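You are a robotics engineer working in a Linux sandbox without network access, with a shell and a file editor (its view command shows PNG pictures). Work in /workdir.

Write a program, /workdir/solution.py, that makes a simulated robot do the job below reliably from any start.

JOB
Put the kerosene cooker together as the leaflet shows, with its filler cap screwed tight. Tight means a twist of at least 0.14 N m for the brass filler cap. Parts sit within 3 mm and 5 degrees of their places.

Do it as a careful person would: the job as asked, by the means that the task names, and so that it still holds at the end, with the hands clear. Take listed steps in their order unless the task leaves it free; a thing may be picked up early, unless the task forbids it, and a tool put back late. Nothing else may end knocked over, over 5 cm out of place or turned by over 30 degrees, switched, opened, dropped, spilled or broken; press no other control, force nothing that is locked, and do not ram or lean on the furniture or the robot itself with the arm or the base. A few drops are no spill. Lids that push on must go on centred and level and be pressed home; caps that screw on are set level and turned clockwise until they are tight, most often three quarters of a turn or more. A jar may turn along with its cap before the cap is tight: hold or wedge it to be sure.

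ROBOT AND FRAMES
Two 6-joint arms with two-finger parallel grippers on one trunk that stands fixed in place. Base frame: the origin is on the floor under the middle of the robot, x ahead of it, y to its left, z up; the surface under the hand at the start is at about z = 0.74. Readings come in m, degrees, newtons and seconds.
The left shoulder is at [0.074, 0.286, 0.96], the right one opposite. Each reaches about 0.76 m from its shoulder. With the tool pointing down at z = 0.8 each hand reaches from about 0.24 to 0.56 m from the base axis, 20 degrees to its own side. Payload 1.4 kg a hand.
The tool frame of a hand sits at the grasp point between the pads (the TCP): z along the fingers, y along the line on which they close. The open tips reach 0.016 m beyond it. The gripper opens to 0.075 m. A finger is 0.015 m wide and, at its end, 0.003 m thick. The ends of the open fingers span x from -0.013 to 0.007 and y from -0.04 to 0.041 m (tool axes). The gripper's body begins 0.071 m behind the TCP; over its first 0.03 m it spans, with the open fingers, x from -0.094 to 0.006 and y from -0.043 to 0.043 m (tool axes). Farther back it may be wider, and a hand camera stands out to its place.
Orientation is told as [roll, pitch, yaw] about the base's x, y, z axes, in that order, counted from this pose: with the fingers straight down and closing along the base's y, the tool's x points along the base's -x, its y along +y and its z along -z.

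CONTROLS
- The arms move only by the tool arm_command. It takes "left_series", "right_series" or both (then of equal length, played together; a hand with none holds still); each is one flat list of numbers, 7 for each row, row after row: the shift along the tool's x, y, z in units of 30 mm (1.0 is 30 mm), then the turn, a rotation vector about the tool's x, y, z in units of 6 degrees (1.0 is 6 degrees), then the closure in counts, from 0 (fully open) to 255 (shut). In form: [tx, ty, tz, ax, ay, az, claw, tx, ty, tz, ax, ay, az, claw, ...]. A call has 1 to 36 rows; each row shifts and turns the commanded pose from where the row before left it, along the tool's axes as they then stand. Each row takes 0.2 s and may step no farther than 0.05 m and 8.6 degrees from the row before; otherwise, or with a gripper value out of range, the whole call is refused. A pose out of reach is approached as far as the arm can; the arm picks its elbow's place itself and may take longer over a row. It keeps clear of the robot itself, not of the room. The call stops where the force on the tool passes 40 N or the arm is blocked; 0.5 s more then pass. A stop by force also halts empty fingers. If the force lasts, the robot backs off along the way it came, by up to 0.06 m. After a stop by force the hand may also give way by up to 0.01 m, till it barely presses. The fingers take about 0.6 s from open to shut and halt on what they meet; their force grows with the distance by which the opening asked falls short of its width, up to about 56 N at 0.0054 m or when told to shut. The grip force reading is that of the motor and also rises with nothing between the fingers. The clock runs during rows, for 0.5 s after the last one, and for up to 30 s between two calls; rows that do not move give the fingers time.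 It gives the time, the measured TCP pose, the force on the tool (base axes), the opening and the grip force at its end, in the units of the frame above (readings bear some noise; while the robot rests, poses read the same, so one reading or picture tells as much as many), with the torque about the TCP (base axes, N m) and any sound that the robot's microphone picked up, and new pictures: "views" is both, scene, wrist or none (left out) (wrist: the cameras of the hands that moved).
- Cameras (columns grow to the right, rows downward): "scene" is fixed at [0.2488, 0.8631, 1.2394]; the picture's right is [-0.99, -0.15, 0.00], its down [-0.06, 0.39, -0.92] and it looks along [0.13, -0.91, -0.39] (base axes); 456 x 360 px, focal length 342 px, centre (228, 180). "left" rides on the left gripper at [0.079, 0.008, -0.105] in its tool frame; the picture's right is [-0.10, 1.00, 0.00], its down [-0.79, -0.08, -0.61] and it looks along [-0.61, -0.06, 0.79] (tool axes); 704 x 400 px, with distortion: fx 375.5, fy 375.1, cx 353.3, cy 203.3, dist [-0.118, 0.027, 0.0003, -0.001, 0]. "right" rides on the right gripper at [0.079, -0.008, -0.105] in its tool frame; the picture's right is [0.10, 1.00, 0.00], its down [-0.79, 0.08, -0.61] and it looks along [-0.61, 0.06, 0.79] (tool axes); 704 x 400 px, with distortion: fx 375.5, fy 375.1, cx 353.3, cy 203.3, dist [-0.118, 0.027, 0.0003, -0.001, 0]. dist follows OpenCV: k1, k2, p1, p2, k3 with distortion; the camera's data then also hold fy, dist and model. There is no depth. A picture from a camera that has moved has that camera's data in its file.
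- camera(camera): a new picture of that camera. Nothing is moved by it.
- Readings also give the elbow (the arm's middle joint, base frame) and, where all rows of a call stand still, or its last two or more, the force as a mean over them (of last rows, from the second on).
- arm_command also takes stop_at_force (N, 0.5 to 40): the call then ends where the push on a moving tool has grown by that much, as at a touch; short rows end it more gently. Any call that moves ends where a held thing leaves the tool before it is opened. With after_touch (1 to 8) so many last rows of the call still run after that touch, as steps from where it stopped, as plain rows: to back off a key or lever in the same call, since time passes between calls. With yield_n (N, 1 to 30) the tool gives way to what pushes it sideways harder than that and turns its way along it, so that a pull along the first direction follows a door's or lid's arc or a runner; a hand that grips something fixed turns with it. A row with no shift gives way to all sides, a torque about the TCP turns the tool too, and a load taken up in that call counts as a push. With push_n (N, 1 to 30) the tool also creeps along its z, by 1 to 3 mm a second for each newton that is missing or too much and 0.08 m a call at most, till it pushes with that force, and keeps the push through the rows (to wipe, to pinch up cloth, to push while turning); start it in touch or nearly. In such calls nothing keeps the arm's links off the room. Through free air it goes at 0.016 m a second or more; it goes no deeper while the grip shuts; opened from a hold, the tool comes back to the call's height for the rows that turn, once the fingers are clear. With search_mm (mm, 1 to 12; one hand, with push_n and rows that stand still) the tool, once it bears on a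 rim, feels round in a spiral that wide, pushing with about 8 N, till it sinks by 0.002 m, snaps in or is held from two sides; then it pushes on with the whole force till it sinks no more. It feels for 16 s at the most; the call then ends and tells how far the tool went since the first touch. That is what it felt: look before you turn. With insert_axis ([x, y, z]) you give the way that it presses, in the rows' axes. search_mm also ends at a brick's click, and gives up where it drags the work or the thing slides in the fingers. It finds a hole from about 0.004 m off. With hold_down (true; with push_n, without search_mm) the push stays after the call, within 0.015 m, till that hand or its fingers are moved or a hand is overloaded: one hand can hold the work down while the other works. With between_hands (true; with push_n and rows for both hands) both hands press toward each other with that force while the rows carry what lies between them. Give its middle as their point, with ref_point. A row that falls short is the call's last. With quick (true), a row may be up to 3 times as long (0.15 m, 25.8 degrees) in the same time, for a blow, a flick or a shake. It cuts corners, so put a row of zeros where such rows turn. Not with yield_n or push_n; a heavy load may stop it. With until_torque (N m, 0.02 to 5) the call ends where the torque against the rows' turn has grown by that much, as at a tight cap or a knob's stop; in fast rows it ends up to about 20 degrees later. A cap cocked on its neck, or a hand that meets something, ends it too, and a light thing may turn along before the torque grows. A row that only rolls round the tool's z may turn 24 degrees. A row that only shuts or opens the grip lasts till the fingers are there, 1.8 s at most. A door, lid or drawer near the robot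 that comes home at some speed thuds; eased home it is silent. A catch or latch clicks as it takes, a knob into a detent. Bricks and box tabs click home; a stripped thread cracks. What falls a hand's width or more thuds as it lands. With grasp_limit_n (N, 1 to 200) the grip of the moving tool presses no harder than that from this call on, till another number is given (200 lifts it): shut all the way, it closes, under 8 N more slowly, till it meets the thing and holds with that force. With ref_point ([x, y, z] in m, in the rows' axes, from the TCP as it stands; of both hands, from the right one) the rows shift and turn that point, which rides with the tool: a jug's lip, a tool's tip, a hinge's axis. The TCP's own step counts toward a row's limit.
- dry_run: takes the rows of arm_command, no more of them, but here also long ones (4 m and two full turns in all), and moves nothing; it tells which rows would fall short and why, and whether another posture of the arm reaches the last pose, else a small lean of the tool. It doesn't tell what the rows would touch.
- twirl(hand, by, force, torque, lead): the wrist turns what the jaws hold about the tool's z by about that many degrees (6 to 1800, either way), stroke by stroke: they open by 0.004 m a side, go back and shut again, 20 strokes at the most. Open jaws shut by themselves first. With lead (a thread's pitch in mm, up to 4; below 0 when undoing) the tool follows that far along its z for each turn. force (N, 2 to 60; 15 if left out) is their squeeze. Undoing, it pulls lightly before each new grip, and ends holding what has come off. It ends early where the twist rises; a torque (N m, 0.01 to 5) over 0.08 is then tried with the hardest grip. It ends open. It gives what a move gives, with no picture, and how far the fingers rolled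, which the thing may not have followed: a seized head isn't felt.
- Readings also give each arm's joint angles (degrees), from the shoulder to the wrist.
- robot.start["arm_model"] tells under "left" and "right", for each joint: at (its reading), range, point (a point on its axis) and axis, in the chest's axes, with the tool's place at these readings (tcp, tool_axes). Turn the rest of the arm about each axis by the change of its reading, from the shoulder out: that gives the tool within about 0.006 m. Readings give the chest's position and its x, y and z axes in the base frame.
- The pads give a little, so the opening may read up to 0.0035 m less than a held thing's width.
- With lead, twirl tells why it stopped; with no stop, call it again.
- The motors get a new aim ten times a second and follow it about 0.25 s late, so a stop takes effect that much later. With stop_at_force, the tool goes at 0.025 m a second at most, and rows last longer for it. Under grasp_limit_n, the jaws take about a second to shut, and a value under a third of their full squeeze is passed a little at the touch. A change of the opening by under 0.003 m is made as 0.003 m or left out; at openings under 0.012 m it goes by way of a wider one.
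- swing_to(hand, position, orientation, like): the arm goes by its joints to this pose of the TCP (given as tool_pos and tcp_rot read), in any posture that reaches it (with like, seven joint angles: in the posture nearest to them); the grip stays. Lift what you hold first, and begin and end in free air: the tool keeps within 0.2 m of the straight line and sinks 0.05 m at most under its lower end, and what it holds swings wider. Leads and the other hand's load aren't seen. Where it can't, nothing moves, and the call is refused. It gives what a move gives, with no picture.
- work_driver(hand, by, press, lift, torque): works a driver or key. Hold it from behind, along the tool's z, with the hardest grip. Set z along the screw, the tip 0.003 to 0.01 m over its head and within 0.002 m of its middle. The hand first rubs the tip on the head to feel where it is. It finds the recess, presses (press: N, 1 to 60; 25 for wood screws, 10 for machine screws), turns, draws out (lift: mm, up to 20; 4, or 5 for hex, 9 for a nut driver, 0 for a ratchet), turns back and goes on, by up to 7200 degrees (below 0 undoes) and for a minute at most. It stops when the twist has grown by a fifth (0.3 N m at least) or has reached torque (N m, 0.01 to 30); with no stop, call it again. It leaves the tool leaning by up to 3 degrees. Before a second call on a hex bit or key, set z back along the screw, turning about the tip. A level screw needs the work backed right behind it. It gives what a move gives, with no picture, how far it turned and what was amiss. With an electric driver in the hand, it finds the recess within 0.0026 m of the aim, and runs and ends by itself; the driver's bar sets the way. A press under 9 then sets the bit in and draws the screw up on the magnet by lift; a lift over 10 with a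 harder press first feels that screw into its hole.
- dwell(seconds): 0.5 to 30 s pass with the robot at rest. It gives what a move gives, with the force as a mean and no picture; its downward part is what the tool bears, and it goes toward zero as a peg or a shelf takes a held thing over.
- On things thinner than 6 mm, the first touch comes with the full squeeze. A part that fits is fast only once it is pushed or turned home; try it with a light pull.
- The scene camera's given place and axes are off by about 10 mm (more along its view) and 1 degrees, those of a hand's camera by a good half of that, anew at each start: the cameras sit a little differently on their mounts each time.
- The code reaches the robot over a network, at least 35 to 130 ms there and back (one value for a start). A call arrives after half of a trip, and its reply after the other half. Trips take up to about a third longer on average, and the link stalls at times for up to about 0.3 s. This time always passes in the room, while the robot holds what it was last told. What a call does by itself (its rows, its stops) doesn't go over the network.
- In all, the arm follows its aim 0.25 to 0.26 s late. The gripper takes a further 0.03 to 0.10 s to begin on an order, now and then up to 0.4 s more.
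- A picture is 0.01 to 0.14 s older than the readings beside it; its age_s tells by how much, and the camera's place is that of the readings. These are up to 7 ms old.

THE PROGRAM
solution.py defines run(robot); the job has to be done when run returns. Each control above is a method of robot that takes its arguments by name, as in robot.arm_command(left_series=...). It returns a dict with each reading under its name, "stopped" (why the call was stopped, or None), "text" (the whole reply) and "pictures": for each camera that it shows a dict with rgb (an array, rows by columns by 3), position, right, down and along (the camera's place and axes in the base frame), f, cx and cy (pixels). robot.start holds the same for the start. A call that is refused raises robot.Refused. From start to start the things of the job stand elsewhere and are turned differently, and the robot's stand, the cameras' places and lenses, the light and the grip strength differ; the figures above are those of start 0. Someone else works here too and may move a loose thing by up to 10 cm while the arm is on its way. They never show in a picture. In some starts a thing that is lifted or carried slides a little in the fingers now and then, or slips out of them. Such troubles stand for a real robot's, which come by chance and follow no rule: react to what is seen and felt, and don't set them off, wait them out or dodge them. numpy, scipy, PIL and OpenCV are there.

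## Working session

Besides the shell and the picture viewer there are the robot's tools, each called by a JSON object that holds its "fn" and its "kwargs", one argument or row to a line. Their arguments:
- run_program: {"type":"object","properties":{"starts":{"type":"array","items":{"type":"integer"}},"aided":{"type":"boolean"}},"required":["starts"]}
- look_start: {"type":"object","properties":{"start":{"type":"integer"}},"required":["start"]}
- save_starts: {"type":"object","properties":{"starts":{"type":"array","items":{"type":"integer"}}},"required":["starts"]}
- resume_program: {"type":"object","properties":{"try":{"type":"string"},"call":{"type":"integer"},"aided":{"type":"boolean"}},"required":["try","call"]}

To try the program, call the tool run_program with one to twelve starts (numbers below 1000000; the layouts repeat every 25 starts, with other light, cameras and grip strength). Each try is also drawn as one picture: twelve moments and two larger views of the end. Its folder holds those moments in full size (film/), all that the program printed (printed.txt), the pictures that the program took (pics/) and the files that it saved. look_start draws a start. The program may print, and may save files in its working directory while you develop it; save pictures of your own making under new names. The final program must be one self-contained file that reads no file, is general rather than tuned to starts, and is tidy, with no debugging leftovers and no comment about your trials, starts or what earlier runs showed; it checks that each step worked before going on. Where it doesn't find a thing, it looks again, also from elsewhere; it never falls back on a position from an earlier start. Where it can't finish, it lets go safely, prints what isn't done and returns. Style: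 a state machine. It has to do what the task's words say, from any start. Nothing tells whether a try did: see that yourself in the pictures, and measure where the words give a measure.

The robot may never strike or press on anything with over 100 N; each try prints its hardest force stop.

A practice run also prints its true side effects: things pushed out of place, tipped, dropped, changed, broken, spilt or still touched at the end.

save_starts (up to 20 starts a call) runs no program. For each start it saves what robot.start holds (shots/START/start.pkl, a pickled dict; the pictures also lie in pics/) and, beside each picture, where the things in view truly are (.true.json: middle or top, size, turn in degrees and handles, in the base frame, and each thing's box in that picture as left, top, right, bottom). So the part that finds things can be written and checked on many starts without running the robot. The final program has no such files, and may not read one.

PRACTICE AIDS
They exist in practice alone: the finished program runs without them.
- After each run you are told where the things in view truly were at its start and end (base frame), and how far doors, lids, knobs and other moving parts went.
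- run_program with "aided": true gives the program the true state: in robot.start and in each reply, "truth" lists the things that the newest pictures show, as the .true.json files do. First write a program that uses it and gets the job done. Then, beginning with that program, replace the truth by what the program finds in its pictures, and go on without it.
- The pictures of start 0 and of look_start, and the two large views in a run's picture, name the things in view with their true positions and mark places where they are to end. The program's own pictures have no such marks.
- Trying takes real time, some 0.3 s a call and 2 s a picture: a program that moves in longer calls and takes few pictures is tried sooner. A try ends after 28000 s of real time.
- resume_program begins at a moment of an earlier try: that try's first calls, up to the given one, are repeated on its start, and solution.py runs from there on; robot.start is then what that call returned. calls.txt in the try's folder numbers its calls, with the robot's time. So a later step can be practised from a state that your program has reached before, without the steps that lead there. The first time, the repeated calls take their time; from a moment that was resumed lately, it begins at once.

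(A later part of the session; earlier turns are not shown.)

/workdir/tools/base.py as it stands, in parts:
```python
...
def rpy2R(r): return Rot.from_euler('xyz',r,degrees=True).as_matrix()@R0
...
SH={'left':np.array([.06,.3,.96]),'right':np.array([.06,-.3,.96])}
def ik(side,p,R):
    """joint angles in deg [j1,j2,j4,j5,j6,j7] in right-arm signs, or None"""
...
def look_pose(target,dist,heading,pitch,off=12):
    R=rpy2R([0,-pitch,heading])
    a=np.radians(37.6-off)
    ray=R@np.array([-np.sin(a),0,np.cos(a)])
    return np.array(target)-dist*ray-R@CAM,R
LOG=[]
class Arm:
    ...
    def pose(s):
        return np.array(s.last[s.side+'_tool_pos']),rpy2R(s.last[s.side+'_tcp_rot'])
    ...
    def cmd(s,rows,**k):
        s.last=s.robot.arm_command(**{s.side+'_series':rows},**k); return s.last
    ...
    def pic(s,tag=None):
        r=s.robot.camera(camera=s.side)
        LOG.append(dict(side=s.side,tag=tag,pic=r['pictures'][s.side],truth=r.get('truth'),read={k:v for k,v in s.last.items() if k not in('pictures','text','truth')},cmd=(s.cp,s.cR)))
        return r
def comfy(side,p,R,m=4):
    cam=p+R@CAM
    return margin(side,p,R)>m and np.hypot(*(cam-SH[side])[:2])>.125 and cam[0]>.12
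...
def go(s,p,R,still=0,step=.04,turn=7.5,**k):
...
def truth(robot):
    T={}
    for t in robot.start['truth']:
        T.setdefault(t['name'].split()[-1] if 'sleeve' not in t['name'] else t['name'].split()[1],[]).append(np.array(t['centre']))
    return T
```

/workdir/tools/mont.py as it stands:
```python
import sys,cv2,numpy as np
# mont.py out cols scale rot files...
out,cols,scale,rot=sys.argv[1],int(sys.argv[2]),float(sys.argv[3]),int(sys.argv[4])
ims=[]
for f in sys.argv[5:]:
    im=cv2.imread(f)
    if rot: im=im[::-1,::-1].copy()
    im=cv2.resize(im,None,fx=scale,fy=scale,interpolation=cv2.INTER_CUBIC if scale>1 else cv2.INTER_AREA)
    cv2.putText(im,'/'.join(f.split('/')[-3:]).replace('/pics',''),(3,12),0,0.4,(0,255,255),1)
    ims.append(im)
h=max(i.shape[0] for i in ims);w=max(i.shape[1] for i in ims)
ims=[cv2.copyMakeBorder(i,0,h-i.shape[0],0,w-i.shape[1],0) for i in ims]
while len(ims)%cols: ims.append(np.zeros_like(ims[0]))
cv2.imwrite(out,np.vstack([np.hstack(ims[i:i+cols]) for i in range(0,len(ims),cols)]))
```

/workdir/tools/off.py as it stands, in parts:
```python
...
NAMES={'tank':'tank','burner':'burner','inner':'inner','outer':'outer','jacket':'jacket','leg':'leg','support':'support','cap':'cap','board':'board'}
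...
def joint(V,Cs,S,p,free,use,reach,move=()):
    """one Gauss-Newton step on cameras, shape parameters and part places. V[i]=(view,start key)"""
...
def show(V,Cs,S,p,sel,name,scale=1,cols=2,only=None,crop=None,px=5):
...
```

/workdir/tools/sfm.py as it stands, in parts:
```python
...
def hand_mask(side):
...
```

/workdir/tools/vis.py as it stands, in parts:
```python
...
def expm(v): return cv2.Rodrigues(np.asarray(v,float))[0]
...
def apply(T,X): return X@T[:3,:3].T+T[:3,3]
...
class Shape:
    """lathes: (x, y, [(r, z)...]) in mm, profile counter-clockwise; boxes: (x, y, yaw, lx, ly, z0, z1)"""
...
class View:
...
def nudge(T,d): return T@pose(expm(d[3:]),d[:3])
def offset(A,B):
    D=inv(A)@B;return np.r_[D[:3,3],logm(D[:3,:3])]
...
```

View /workdir/v/a.png

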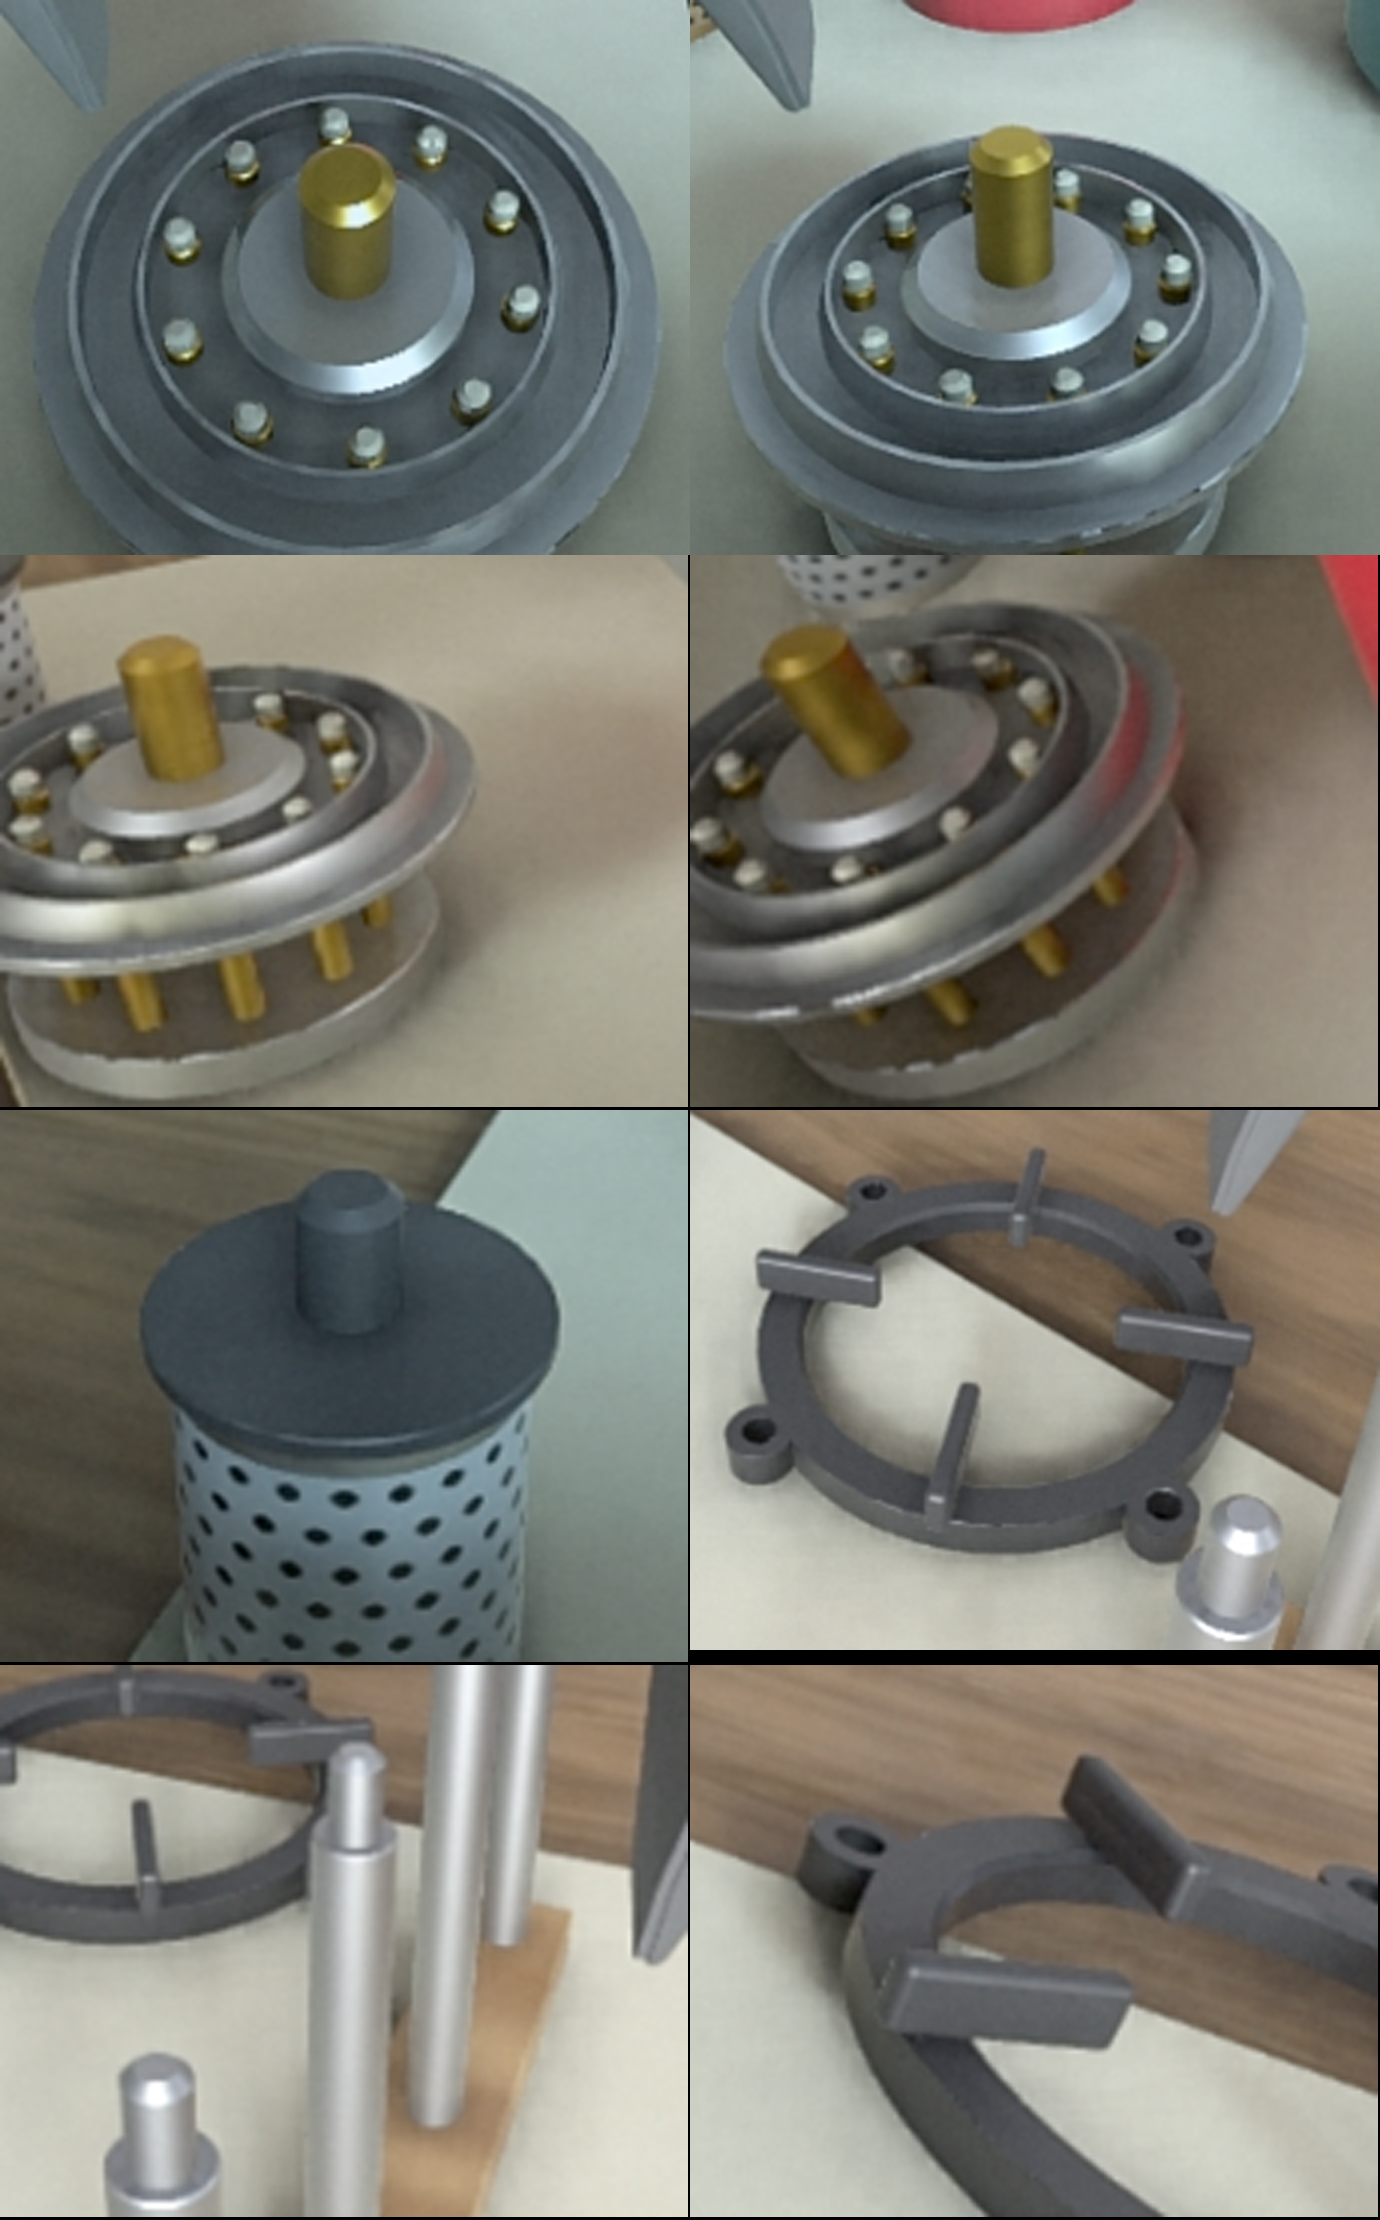

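```bash
cd /workdir; cat > tools/shapes.py <<'EOF'
from vis import *
P=dict(tR=95,tH=50,tc=4,tcz=4,co=43.1,cH=59.5,ci=42.7,ci2=40.6,cH2=57.1,cf=50,sr=78,so=8.4,sH=66.3,si=6.2,si2=4,sH2=64,nr=76,no=9.3,nH=65.7,
 jR=49.5,jH=86,oR=38.5,oH=71,lR=6.5,lH=135,pR=4,pH=147,kR=13.5,kH=18,bx=860,by=340,
 bR=40,bH=10,plR=52,pl0=41,pl1=43,r2=43,r2H=51,r1=32,r1H=51,boR=20,boH0=50,boR1=17,boH=53,knR=6.5,knH=78,
 iR=24,iH=57,icR=27,icH=60,ikR=6.5,ikH=78,
 sRo=70,sRi=57,sRH=12,eR=78,eo=8.5,ei=4.5,eH=12,pr0=36,pr1=76,prW=5,prZ0=12,prZ1=26,rkx=-345,rky=0,rkL=250,rkW=30,rkH=16)
def tank(p):
    g=lambda *k:[p[i] for i in k]
    L=[(0,0,[(0,0),(p['tR'],0),(p['tR'],p['tH']-p['tcz']),(p['tR']-p['tc'],p['tH']),g('co','tH'),g('co','cH'),g('ci2','cH2'),g('ci2','cf'),(0,p['cf'])])]
    for a in(45,135,225,315):
        L.append((p['sr']*np.cos(np.radians(a)),p['sr']*np.sin(np.radians(a)),[g('so','tH'),g('so','sH'),g('si','sH'),g('si2','sH2'),g('si2','tH')]))
    L.append((0,-p['nr'],[g('no','tH'),g('no','nH'),(0,p['nH'])]))
    return Shape(L)
def tube(R,H,t): return Shape([(0,0,[(R-t,0),(R,0),(R,H),(R-t,H),(R-t,0)])])
def jacket(p): return tube(p['jR'],p['jH'],p.get('jt',2))
def outer(p): return tube(p['oR'],p['oH'],p.get('ot',2))
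def leg(p): return Shape([(0,0,[(p['lR'],14),(p['lR'],p['lH']),(p['pR'],p['lH']),(p['pR'],p['pH']-1.5),(p['pR']-1.5,p['pH']),(0,p['pH'])])])
def cap(p): return Shape([(0,0,[(0,0),(p['kR'],0),(p['kR'],p['kH']),(0,p['kH'])])])
def board(p): return Shape(boxes=[(0,0,0,p['bx'],p['by'],-12,0),(-p['rkx'],p['rky'],90,p['rkL'],p['rkW'],0,p['rkH'])])
def burner(p):
    g=lambda *k:[p[i] for i in k]
    return Shape([(0,0,[(0,0),(p['bR'],0),g('bR','bH'),(0,p['bH'])]),
      (0,0,[(0,p['pl0']),g('plR','pl0'),g('plR','pl1'),g('r2','pl1'),g('r2','r2H'),(p['r2']-1.3,p['r2H']),(p['r2']-1.3,p['pl1']),g('r1','pl1'),g('r1','r1H'),(p['r1']-1.3,p['r1H']),(p['r1']-1.3,p['pl1']),g('boR','pl1'),g('boR','boH0'),g('boR1','boH'),g('knR','boH'),(p['knR'],p['knH']-2),(p['knR']-2,p['knH']),(0,p['knH'])])])
def inner(p):
    g=lambda *k:[p[i] for i in k]
    return Shape([(0,0,[(0,0),(p['iR'],0),g('iR','iH'),g('icR','iH'),g('icR','icH'),g('ikR','icH'),(p['ikR'],p['ikH']-2),(p['ikR']-2,p['ikH']),(0,p['ikH'])])])
def support(p):
    g=lambda *k:[p[i] for i in k]
    L=[(0,0,[(p['sRi'],0),(p['sRo'],0),g('sRo','sRH'),g('sRi','sRH'),(p['sRi'],0)])];B=[]
    for a in(45,135,225,315):
        L.append((p['eR']*np.cos(np.radians(a)),p['eR']*np.sin(np.radians(a)),[(p['ei'],0),(p['eo'],0),g('eo','eH'),g('ei','eH'),(p['ei'],0)]))
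        m=(p['pr0']+p['pr1'])/2
        B.append((m*np.cos(np.radians(a-45)),m*np.sin(np.radians(a-45)),a-45,p['pr1']-p['pr0'],p['prW'],p['prZ0'],p['prZ1']))
    return Shape(L,B)
EOF
cat > tools/t3.py <<'EOF'
from off import *
Cs,S,p0,LL=pickle.load(open('d/fit1.pkl','rb'))
Ls={st:pickle.load(open(f'runs/005_start{st}/log.pkl','rb')) for st in(0,5,7)}
V=[(View(Ls[st][i]['pic'],hand_mask(Ls[st][i]['side'])),st) for st,i in LL]
p=dict(P)
free='tH tc tcz co cH ci2 cH2 cf sr so sH si si2 sH2 nr no nH'.split()
for reach in(4,3,3): joint(V,Cs,S,p,free,['tank'],reach)
free+='jH oH jR oR lR lH pH kR kH bx by rkx rky rkL rkW rkH'.split()
for reach in(8,8,6,5,4,3,3):
    joint(V,Cs,S,p,free,['tank','board','jacket','outer','leg','cap'],reach,['jacket','outer','leg','cap','board']);print({k:round(float(p[k]),1) for k in free})
pickle.dump((Cs,S,p,LL),open('d/fit2.pkl','wb'))
show(V,Cs,S,p,[0,1,26,27,55,80,110,135],'v/a.png')
EOF
export OMP_NUM_THREADS=1; time python3 tools/t3.py
```

```text
{'tH': 51.5, 'tc': 3.7, 'tcz': 4.4, 'co': 42.9, 'cH': 60.7, 'ci2': 40.8, 'cH2': 58.5, 'cf': 51.6, 'sr': 78.2, 'so': 8.2, 'sH': 67.8, 'si': 6.1, 'si2': 4.0, 'sH2': 65.5, 'nr': 76.3, 'no': 9.3, 'nH': 66.5, 'jH': 87.2, 'oH': 71.8, 'jR': 49.6, 'oR': 37.8, 'lR': 5.9, 'lH': 137.1, 'pH': 148.0, 'kR': 13.1, 'kH': 17.7, 'bx': 850.8, 'by': 338.0, 'rkx': -342.0, 'rky': 0.2, 'rkL': 240.3, 'rkW': 30.8, 'rkH': 17.0}
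{'tH': 52.4, 'tc': 3.6, 'tcz': 4.6, 'co': 42.8, 'cH': 61.4, 'ci2': 40.8, 'cH2': 59.4, 'cf': 52.5, 'sr': 78.3, 'so': 8.1, 'sH': 68.7, 'si': 6.1, 'si2': 4.0, 'sH2': 66.3, 'nr': 76.5, 'no': 9.3, 'nH': 67.4, 'jH': 88.0, 'oH': 72.6, 'jR': 49.6, 'oR': 37.6, 'lR': 5.8, 'lH': 138.1, 'pH': 148.1, 'kR': 13.0, 'kH': 17.7, 'bx': 854.0, 'by': 338.2, 'rkx': -343.3, 'rky': 0.3, 'rkL': 239.5, 'rkW': 31.5, 'rkH': 15.6}
{'tH': 52.7, 'tc': 3.6, 'tcz': 4.7, 'co': 42.9, 'cH': 61.9, 'ci2': 40.8, 'cH2': 59.8, 'cf': 52.8, 'sr': 78.3, 'so': 8.2, 'sH': 69.1, 'si': 6.1, 'si2': 4.0, 'sH2': 66.7, 'nr': 76.5, 'no': 9.3, 'nH': 67.7, 'jH': 88.3, 'oH': 73.0, 'jR': 49.6, 'oR': 37.6, 'lR': 5.8, 'lH': 138.4, 'pH': 148.1, 'kR': 13.0, 'kH': 17.8, 'bx': 854.8, 'by': 338.5, 'rkx': -343.7, 'rky': 0.3, 'rkL': 239.8, 'rkW': 31.5, 'rkH': 15.3}
{'tH': 53.0, 'tc': 3.6, 'tcz': 4.7, 'co': 42.9, 'cH': 62.3, 'ci2': 40.8, 'cH2': 60.0, 'cf': 53.1, 'sr': 78.3, 'so': 8.2, 'sH': 69.4, 'si': 6.2, 'si2': 4.0, 'sH2': 66.9, 'nr': 76.4, 'no': 9.3, 'nH': 67.9, 'jH': 88.4, 'oH': 73.2, 'jR': 49.6, 'oR': 37.5, 'lR': 5.8, 'lH': 138.5, 'pH': 147.9, 'kR': 13.1, 'kH': 17.9, 'bx': 855.4, 'by': 338.7, 'rkx': -343.9, 'rky': 0.3, 'rkL': 240.1, 'rkW': 31.5, 'rkH': 15.3}
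{'tH': 53.2, 'tc': 3.7, 'tcz': 4.6, 'co': 43.0, 'cH': 62.7, 'ci2': 40.8, 'cH2': 60.3, 'cf': 53.3, 'sr': 78.3, 'so': 8.3, 'sH': 69.6, 'si': 6.2, 'si2': 4.0, 'sH2': 67.2, 'nr': 76.4, 'no': 9.3, 'nH': 68.2, 'jH': 88.6, 'oH': 73.5, 'jR': 49.6, 'oR': 37.6, 'lR': 5.9, 'lH': 138.4, 'pH': 147.8, 'kR': 13.2, 'kH': 17.9, 'bx': 856.0, 'by': 338.9, 'rkx': -344.0, 'rky': 0.4, 'rkL': 240.3, 'rkW': 31.5, 'rkH': 15.4}
{'tH': 53.6, 'tc': 3.7, 'tcz': 4.6, 'co': 43.0, 'cH': 63.0, 'ci2': 40.8, 'cH2': 60.6, 'cf': 53.6, 'sr': 78.2, 'so': 8.3, 'sH': 69.9, 'si': 6.2, 'si2': 4.0, 'sH2': 67.5, 'nr': 76.4, 'no': 9.3, 'nH': 68.5, 'jH': 88.9, 'oH': 73.7, 'jR': 49.6, 'oR': 37.6, 'lR': 5.9, 'lH': 138.4, 'pH': 147.8, 'kR': 13.2, 'kH': 17.9, 'bx': 856.8, 'by': 339.1, 'rkx': -344.4, 'rky': 0.4, 'rkL': 240.6, 'rkW': 31.6, 'rkH': 15.4}
{'tH': 53.9, 'tc': 3.8, 'tcz': 4.5, 'co': 43.0, 'cH': 63.4, 'ci2': 40.7, 'cH2': 60.9, 'cf': 53.9, 'sr': 78.2, 'so': 8.4, 'sH': 70.3, 'si': 6.2, 'si2': 4.0, 'sH2': 67.9, 'nr': 76.3, 'no': 9.3, 'nH': 68.8, 'jH': 89.2, 'oH': 73.9, 'jR': 49.5, 'oR': 37.6, 'lR': 6.0, 'lH': 138.5, 'pH': 147.8, 'kR': 13.3, 'kH': 18.0, 'bx': 857.9, 'by': 339.4, 'rkx': -344.8, 'rky': 0.3, 'rkL': 240.9, 'rkW': 31.6, 'rkH': 15.4}
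real	0m30.323s
user	0m29.376s
sys	0m0.672s
```

View /workdir/v/a.png

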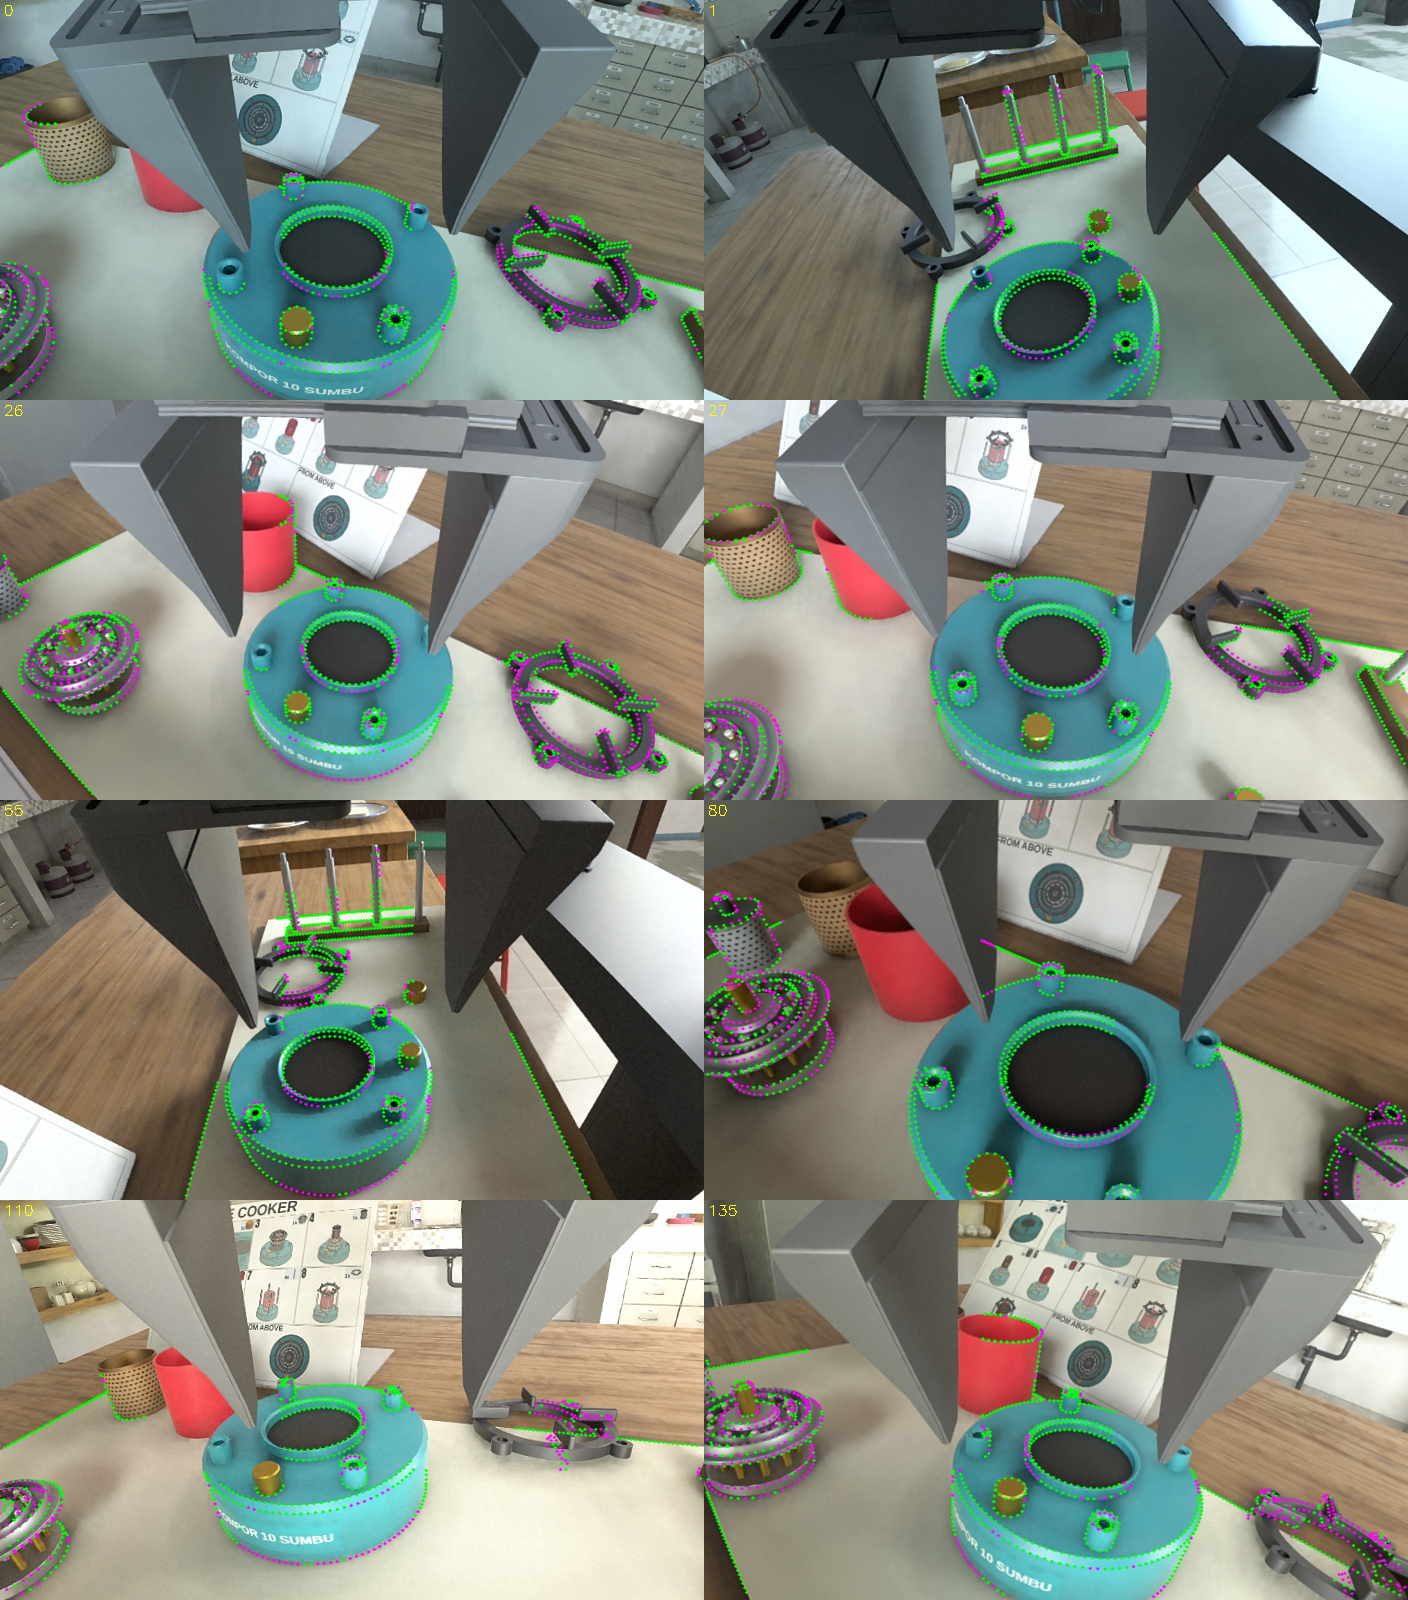

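```bash
cd /workdir; sed -i "s/L=\[(0,0,\[(0,0),(p\['tR'\],0),(p/L=[(0,0,[(0,0),(p['tR']-p['tb'],0),(p['tR'],p['tb']),(p/; s/P=dict(tR=95,/P=dict(tb=4,tR=95,/" tools/shapes.py
cat > tools/t4.py <<'EOF'
from off import *
Cs,S,p0,LL=pickle.load(open('d/fit2.pkl','rb'))
Ls={st:pickle.load(open(f'runs/005_start{st}/log.pkl','rb')) for st in(0,5,7)}
V=[(View(Ls[st][i]['pic'],hand_mask(Ls[st][i]['side'])),st) for st,i in LL]
p={**P,**p0}
S[7]=[(n,T) for n,T in S[7] if n!='support']
free='tb tH tc tcz co cH ci2 cH2 cf sr so sH si si2 sH2 nr no nH jH oH jR oR lR lH pH kR kH bx by rkx rky rkL rkW rkH'.split()
for reach in(4,4,3,3): joint(V,Cs,S,p,free,['tank','board','jacket','outer','leg','cap'],reach,['jacket','outer','leg','cap','board'])
f2='sRo sRi sRH eR eo ei eH pr0 pr1 prW prZ0 prZ1 bR bH plR pl0 pl1 r2 r2H r1 r1H boR boH0 boR1 boH knR knH iR iH icR icH ikR ikH'.split()
for reach in(6,5,4,4,3,3,3,2,2):
    joint(V,Cs,S,p,free+f2,list(NAMES),reach,['jacket','outer','leg','cap','board','support','burner','inner'])
print({k:round(float(p[k]),1) for k in free+f2})
pickle.dump((Cs,S,p,LL),open('d/fit3.pkl','wb'))
EOF
cat > tools/t5.py <<'EOF'
from off import *
from base import rpy2R,ik,SH
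from scipy.optimize import least_squares
Cs,S,p0,LL=pickle.load(open('d/fit3.pkl','rb'))
Ls={st:pickle.load(open(f'runs/005_start{st}/log.pkl','rb')) for st in(0,5,7)}
def fk(side,q,axes=False):
    A=[(0,0,1),(0,1,0),(0,1,0),(0,1,0),(-1,0,0),(0,0,-1)];Pn=[(0,0,0),(.02,0,0),(.02,0,.264),(.265,0,.324),(.265,0,.25),(.265,0,.25)]
    T=pose(p=SH[side]);ax=[]
    for a,o,d in zip(A,Pn,np.radians(q-np.array([0,0,90,90,90,0]))):
        ax.append((T[:3,:3]@a,apply(T,np.array(o))))
        R=expm(np.array(a)*d);T=T@pose(R,o-R@o)
    T=T@pose(np.diag([-1.,1,-1]),[.221,0,.0837])
    return (T,ax) if axes else T
def data(st,side):
    out=[]
    for (s,i),C in zip(LL,Cs):
        l=Ls[s][i]
        if s!=st or l['side']!=side: continue
        H=pose(rpy2R(l['read'][side+'_tcp_rot']),l['read'][side+'_tool_pos']);q=ik(side,H[:3,3],H[:3,:3])
        assert abs(fk(side,q)-H).max()<1e-6
        out.append((q,inv(H)@View(l['pic']).read,C,q-ik(side,*l['cmd']),i))
    return out
if __name__=='__main__':
  for st in(0,5,7):
    for side in('left','right'):
        D=data(st,side);M0=D[0][1]
        for mode in range(3):
            def res(x):
                r=[]
                for q,M,C,dq,i in D:
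                    T,ax=fk(side,q,True)
                    com=apply(T,np.array([-.04,0,-.13]))
                    tau=np.array([np.cross(com-o,[0,0,-1])@a for a,o in ax])
                    qq=q+x[:6]+(x[12:18]*tau if mode>0 else 0)
                    Tt=fk(side,qq)
                    if mode>1: Tt=pose(expm(np.radians([x[21],x[22],0])),x[18:21]/1e3)@Tt
                    d=offset(Tt@nudge(M,np.r_[x[6:9]/1e3,np.radians(x[9:12])]),C)
                    r.append(np.r_[d[:3]*1e3,np.degrees(d[3:])*4])
                return np.r_[np.ravel(r),x*.01]
            o=least_squares(res,np.zeros(23),loss='soft_l1',f_scale=1);r=res(o.x)[:-23].reshape(-1,6)
            print(st,side,mode,'dq',o.x[:6].round(2),'mount',o.x[6:12].round(1),'sag',o.x[12:18].round(1),o.x[18:].round(1),'mad',(np.median(abs(r),0)*1.5/[1,1,1,4,4,4]).round(2))
EOF
export OMP_NUM_THREADS=1; time python3 tools/t4.py; python3 tools/t5.py
```

```text
{'tb': 4.9, 'tH': 55.0, 'tc': 4.0, 'tcz': 4.2, 'co': 42.9, 'cH': 64.5, 'ci2': 40.6, 'cH2': 62.0, 'cf': 55.0, 'sr': 78.0, 'so': 8.4, 'sH': 71.3, 'si': 6.2, 'si2': 4.0, 'sH2': 69.0, 'nr': 76.1, 'no': 9.3, 'nH': 69.8, 'jH': 90.1, 'oH': 74.1, 'jR': 49.4, 'oR': 37.8, 'lR': 6.2, 'lH': 133.9, 'pH': 147.6, 'kR': 13.5, 'kH': 18.3, 'bx': 860.1, 'by': 339.9, 'rkx': -345.6, 'rky': 0.3, 'rkL': 241.5, 'rkW': 31.6, 'rkH': 15.5, 'sRo': 71.8, 'sRi': 59.6, 'sRH': 11.9, 'eR': 77.9, 'eo': 9.1, 'ei': 4.2, 'eH': 11.8, 'pr0': 36.8, 'pr1': 75.5, 'prW': 4.6, 'prZ0': 12.7, 'prZ1': 25.5, 'bR': 39.6, 'bH': 11.1, 'plR': 52.4, 'pl0': 41.4, 'pl1': 42.2, 'r2': 43.9, 'r2H': 50.9, 'r1': 32.6, 'r1H': 50.8, 'boR': 20.6, 'boH0': 48.8, 'boR1': 17.6, 'boH': 52.2, 'knR': 6.8, 'knH': 77.9, 'iR': 23.8, 'iH': 58.8, 'icR': 27.7, 'icH': 59.5, 'ikR': 6.5, 'ikH': 78.0}
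0 left 0 dq [ -1.55  -2.07   2.58  -4.6   -1.1  -37.58] mount [ 71.5  14.8   9.3  -0.9 -22.2  29.4] sag [0. 0. 0. 0. 0. 0.] [0. 0. 0. 0. 0.] mad [2.55 3.92 2.25 0.22 0.14 0.36]
0 left 1 dq [ -1.71  -5.16  10.71  -4.49  -1.15 -30.71] mount [ 59.3   5.4   8.1  -1.  -17.9  23.9] sag [  0.    6.4 -31.5  35.7  30.8  32.6] [0. 0. 0. 0. 0.] mad [2.65 3.09 1.77 0.2  0.23 0.33]
0 left 2 dq [ 0.13  0.64 -0.1  -4.59 -0.14 -1.16] mount [ 3.3  0.5  1.2 -0.6 -1.   1.1] sag [ 0.   0.6 -0.3  2.8  7.2  5.3] [-5.3  6.6  0.9  0.4 -1. ] mad [0.42 0.4  0.47 0.07 0.12 0.09]
0 right 0 dq [  0.29   1.31  -1.4    2.32   1.94 -11.67] mount [15.1  3.5 -0.9 -0.5 -6.8  8.8] sag [0. 0. 0. 0. 0. 0.] [0. 0. 0. 0. 0.] mad [1.71 1.84 1.21 0.11 0.16 0.12]
0 right 1 dq [  0.34   1.49 -11.72   2.74   1.89  26.55] mount [-63.9  13.6   8.2  -0.5  16.8 -21.2] sag [  0.   -0.1  38.1 -19.3 -20.4   3.3] [0. 0. 0. 0. 0.] mad [1.46 1.47 1.11 0.11 0.13 0.16]
0 right 2 dq [ 0.48  0.19  0.53  1.97  1.29 21.17] mount [-52.7   9.7   2.7  -0.4  13.3 -16.8] sag [-0.   1.3 -0.3  8.5 19.  11.3] [29.   1.3 -3.7 -0.  -1.2] mad [0.24 0.62 0.44 0.1  0.16 0.15]
5 left 0 dq [  0.35   1.01  -1.31   2.15  -0.5  -47.45] mount [ 99.9  29.   24.9   0.2 -30.1  38.6] sag [0. 0. 0. 0. 0. 0.] [0. 0. 0. 0. 0.] mad [2.17 1.03 0.84 0.09 0.19 0.11]
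5 left 1 dq [  0.32   1.1   -8.84   2.48  -0.54 -44.03] mount [ 94.8  24.3  21.6   0.2 -27.9  35.8] sag [  0.    0.1  27.7 -14.3 -12.2  -7.4] [0. 0. 0. 0. 0.] mad [1.84 0.77 1.25 0.16 0.17 0.14]
5 left 2 dq [ 0.23 -0.65  0.2   1.63 -0.2  -4.25] mount [14.6 -6.9 -1.3  0.1 -3.6  4.2] sag [ 0.   1.8  1.5  6.5 11.6 11.2] [16.4 -3.2  0.6  0.  -0.5] mad [0.44 0.64 0.51 0.08 0.13 0.12]
5 right 0 dq [ 0.29 -0.36  0.91 -1.11  0.51 -6.12] mount [19.1 -1.3 -5.4 -0.6 -1.9  2.7] sag [0. 0. 0. 0. 0. 0.] [0. 0. 0. 0. 0.] mad [0.7  0.59 0.46 0.1  0.12 0.15]
5 right 1 dq [ 0.29 -0.85  0.03 -0.95  0.5  -1.25] mount [ 8.3 -3.1 -5.8 -0.6  1.  -1.2] sag [ -0.    1.2   2.8   2.1   8.2 -19.1] [0. 0. 0. 0. 0.] mad [0.6  0.72 0.29 0.08 0.12 0.13]
5 right 2 dq [ 0.47 -1.36  1.08 -0.81  0.29 -3.63] mount [14.7 -2.4 -5.7 -0.6 -0.6  0.8] sag [ 0.   1.6 -1.   5.5  6.7 -2.3] [ 2.7 -5.6 -2.8 -0.3 -0. ] mad [0.39 0.49 0.19 0.07 0.14 0.13]
7 left 0 dq [-1.46 -2.04  2.74 -3.6  -2.9  13.29] mount [-28.3  -3.4  10.2  -0.    9.6 -10.8] sag [0. 0. 0. 0. 0. 0.] [0. 0. 0. 0. 0.] mad [1.94 1.61 1.35 0.14 0.16 0.16]
7 left 1 dq [-1.47 -3.22 12.37 -4.02 -2.87  6.49] mount [-13.8  -5.8   8.8  -0.    5.4  -5.4] sag [ -0.    2.7 -36.1  29.3   4.2   0.3] [0. 0. 0. 0. 0.] mad [1.32 0.73 0.99 0.12 0.13 0.19]
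7 left 2 dq [-1.18 -0.58  0.76 -3.3  -2.67 11.25] mount [-22.5  -4.9  12.7   0.1   8.1  -9.1] sag [ 0.   1.9  0.6  4.3 10.1 -3. ] [ 6.5 -1.2  2.1 -0.2 -0.9] mad [0.35 0.63 0.56 0.06 0.16 0.09]
7 right 0 dq [  0.67  -0.31   0.69  -1.15   1.65 -22.29] mount [ 50.   14.2  13.7  -0.3 -15.2  18.4] sag [0. 0. 0. 0. 0. 0.] [0. 0. 0. 0. 0.] mad [0.94 0.91 0.57 0.14 0.09 0.15]
7 right 1 dq [  0.67  -0.76   3.2   -1.4    1.66 -25.63] mount [ 56.2  16.2  16.1  -0.3 -17.3  21.1] sag [  0.    0.9  -9.1   9.9  -2.5 -12.1] [0. 0. 0. 0. 0.] mad [0.94 0.84 0.49 0.13 0.1  0.13]
7 right 2 dq [-0.14 -0.37  0.69 -1.34  1.12  0.9 ] mount [ 1.3  4.9  6.1 -0.4 -0.4  0. ] sag [  0.    0.8  -1.7   4.4 -10.2 -16.8] [-1.  -4.6 -3.3 -0.5 -0.4] mad [0.41 0.27 0.36 0.06 0.11 0.05]
real	1m0.414s
user	0m59.511s
sys	0m0.707s
```

```bash
cd /workdir; cat tools/base.py > solution.py; cat >> solution.py <<'EOF'
def run(robot):
    L=Arm(robot,'left'); R=Arm(robot,'right')
    T=truth(robot)
    R.go([.3,-.45,1.0],[0,-10,0])
    for A,p in((L,[.27,.0,.9]),(R,[.26,-.2,.9])):
        A.go(p,[0,15,-30 if A is L else 0],still=2);A.pic('open')
        for c in(60,120,180,220,255,0):
            A.claw=c;r=A.cmd([0,0,0,0,0,0,c]*4);print(c,r[A.side+'_width'],r[A.side+'_grip_force']);A.pic('claw')
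        if A is L: L.go([.3,.3,1.0],[0,-10,0])
    R.go([.3,-.3,1.0],[0,-10,0])
    for yaw,pitch in((-100,10),(-50,10),(0,10),(40,10),(-10,45),(-50,50)):
        L.go([.33,.08,.97],[0,-pitch,yaw])
        for h,pt,d in((85,45,.27),(60,30,.27)):
            p,Rr=look_pose([.34,.08,1.03],d,h,pt+15,8)
            if not comfy('right',p,Rr): print('no',p);continue
            R.go(p,Rr,still=2);R.pic('hand');LOG[-1]['other']=L.pose()
    pickle.dump(LOG,open('log.pkl','wb'))
EOF
```

```text
(no output)
```

{"fn": "run_program", "kwargs": {
  "starts": [0],
  "aided": true
}}

```text
start 0: the program ran to its end; ended at 69 s after 61 calls; force stops 0; side effects: none; picture: runs/006_start0/film.png
truly, at the start (base frame, m): teal kerosene tank middle [0.44, -0.08, 0.787], turned -90.0 degrees; wick burner middle [0.297, 0.127, 0.791], turned -22.0 degrees; capped inner sleeve middle [0.286, 0.32, 0.791], turned -20.0 degrees; pierced outer sleeve middle [0.515, 0.26, 0.789], turned 37.0 degrees; red heat jacket middle [0.531, 0.119, 0.797], turned -168.0 degrees; cooker leg middle [0.295, -0.425, 0.827], turned -90.0 degrees; cooker leg middle [0.365, -0.425, 0.827], turned -90.0 degrees; cooker leg middle [0.435, -0.425, 0.827], turned -90.0 degrees; cooker leg middle [0.505, -0.425, 0.827], turned -90.0 degrees; black pan support middle [0.55, -0.297, 0.765], turned -62.0 degrees; brass filler cap middle [0.356, -0.239, 0.762], turned 10.0 degrees; cream work board middle [0.4, -0.08, 0.754], turned -90.0 degrees
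truly, at the end (base frame, m): teal kerosene tank middle [0.44, -0.08, 0.787], turned -90.0 degrees; wick burner middle [0.297, 0.127, 0.791], turned -22.0 degrees; capped inner sleeve middle [0.286, 0.32, 0.791], turned -20.0 degrees; pierced outer sleeve middle [0.515, 0.26, 0.789], turned 37.0 degrees; red heat jacket middle [0.531, 0.119, 0.797], turned -168.0 degrees; cooker leg middle [0.295, -0.425, 0.827], turned -90.0 degrees; cooker leg middle [0.365, -0.425, 0.827], turned -90.0 degrees; cooker leg middle [0.435, -0.425, 0.827], turned -90.0 degrees; cooker leg middle [0.505, -0.425, 0.827], turned -90.0 degrees; black pan support middle [0.55, -0.297, 0.765], turned -62.0 degrees; brass filler cap middle [0.356, -0.239, 0.762], turned 10.0 degrees; cream work board middle [0.4, -0.08, 0.754], turned -90.0 degrees
 60.] err [-0.8 -0.6 -2. ] [ 0.3 -0.4  0.5] [0.2, -1.3, -0.3] [48.2, -13.2, 0.0, 102.1, 46.3, 81.4, -8.8] None 40.1
left cmd [0.33 0.08 0.97] [  0. -10. -50.] err [-5.7 -1.   0.9] [ 0.1  0.5 -0.9] [-2.9, 1.6, -0.8] [40.2, 16.7, 0.0, 86.5, 67.4, 88.0, -10.4] None 42.3
right cmd [ 0.3278 -0.059   1.0478] [  0. -60.  85.] err [-0.7 -0.6  1. ] [-0.3 -0.2 -0.4] [-1.1, -0.1, -0.6] [25.2, -8.5, 0.0, 111.0, 36.4, 42.1, -40.7] None 44.1
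right cmd [ 0.2749 -0.0328  1.0833] [  0. -45.  60.] err [ 2.6 -2.  -1.5] [ 0.1 -0.4  0.2] [-0.2, -1.0, -1.5] [47.6, -12.8, 0.0, 101.6, 46.6, 81.3, -9.2] None 46.0
left cmd [0.33 0.08 0.97] [  0. -10.   0.] err [-1.4 -2.8  0.2] [-0.5  0.1 -0.7] [-1.2, 0.9, -1.0] [38.0, 16.9, 0.0, 86.4, 68.5, 95.6, 36.9] None 48.0
right cmd [ 0.3278 -0.059   1.0478] [  0. -60.  85.] err [ 0.4 -0.4  3.6] [-0.  -0.6 -0.2] [0.1, 0.6, 0.9] [25.0, -8.4, 0.0, 110.6, 36.5, 41.7, -41.0] None 49.8
right cmd [ 0.2749 -0.0328  1.0833] [  0. -45.  60.] err [-0.2  0.1 -0.8] [ 0.5 -0.4  0.2] [0.2, -0.2, 0.4] [48.2, -13.0, 0.0, 101.8, 46.3, 81.5, -8.5] None 51.7
left cmd [0.33 0.08 0.97] [ -0. -10.  40.] err [-1.1 -3.3 -0.3] [-0.4 -0.  -0.7] [1.3, -1.7, 1.3] [37.2, 16.8, 0.0, 86.4, 74.1, 99.4, 76.4] None 53.5
right cmd [ 0.3278 -0.059   1.0478] [  0. -60.  85.] err [-1.2 -0.4  0.8] [-0.2 -0.1 -0.3] [-0.6, -0.4, 0.9] [25.0, -8.5, 0.0, 111.2, 36.4, 41.8, -40.8] None 55.3
right cmd [ 0.2749 -0.0328  1.0833] [  0. -45.  60.] err [-0.1 -2.1 -0.9] [ 0.3 -0.3  0.4] [-1.2, -2.0, -2.7] [47.8, -13.2, 0.0, 101.8, 46.7, 81.2, -9.0] None 57.2
left cmd [0.33 0.08 0.97] [ -0. -45. -10.] err [ 0.8 -1.   0.4] [-0.   0.4  0.4] [1.1, -0.8, 0.9] [47.9, -7.7, 0.0, 121.4, 28.6, 115.8, 29.4] None 59.7
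right cmd [ 0.3278 -0.059   1.0478] [  0. -60.  85.] err [-0.7  0.4  2. ] [-0.2 -0.4 -0.6] [-0.6, -0.1, 0.2] [25.3, -8.7, 0.0, 111.1, 35.9, 42.2, -40.3] None 61.4
right cmd [ 0.2749 -0.0328  1.0833] [  0. -45.  60.] err [ 0.4 -1.3 -3. ] [-0.  -0.2  0.3] [-0.2, -0.6, -0.8] [48.0, -12.9, 0.0, 101.9, 46.6, 81.5, -8.9] None 63.3
left cmd [0.33 0.08 0.97] [ -0. -50. -50.] err [-0.4 -1.2 -1.1] [0.3 0.4 0.2] [0.9, -2.2, 1.3] [35.4, -15.0, 0.0, 131.5, 14.9, 79.0, -9.4] None 65.2
right cmd [ 0.3278 -0.059   1.0478] [  0. -60.  85.] err [-0.6  0.4  2.8] [ 0.  -0.9 -0.4] [-0.2, 0.7, 0.8] [25.3, -8.8, 0.0, 111.3, 35.6, 42.1, -40.5] None 67.0
right cmd [ 0.2749 -0.0328  1.0833] [  0. -45.  60.] err [ 0.7 -0.9 -2.1] [ 0.2 -0.2  0.1] [-0.1, 0.0, -0.9] [48.0, -12.9, 0.0, 101.8, 46.4, 81.4, -8.7] None 68.8
```

```bash
cd /workdir; grep -v cmd runs/006_start0/printed.txt; python3 - <<'EOF'
import pickle,cv2,numpy as np,os
L=pickle.load(open('runs/006_start0/log.pkl','rb'))
os.makedirs('d/h',exist_ok=True)
for i,l in enumerate(L): cv2.imwrite(f'd/h/{i:02d}.png',l['pic']['rgb'][...,::-1])
print(len(L))
EOF
python3 tools/mont.py v/a.png 2 1 1 d/h/{00,03,05,07,14,18,20,22}.png
```

```text
60 0.057 0.0
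120 0.0401 0.0
180 0.022 0.1
220 0.0101 0.2
255 0.0 42.5
0 0.075 0.0
60 0.057 0.0
120 0.0401 0.1
180 0.022 0.0
220 0.0101 0.2
255 0.0 43.0
0 0.0745 0.1
26
```

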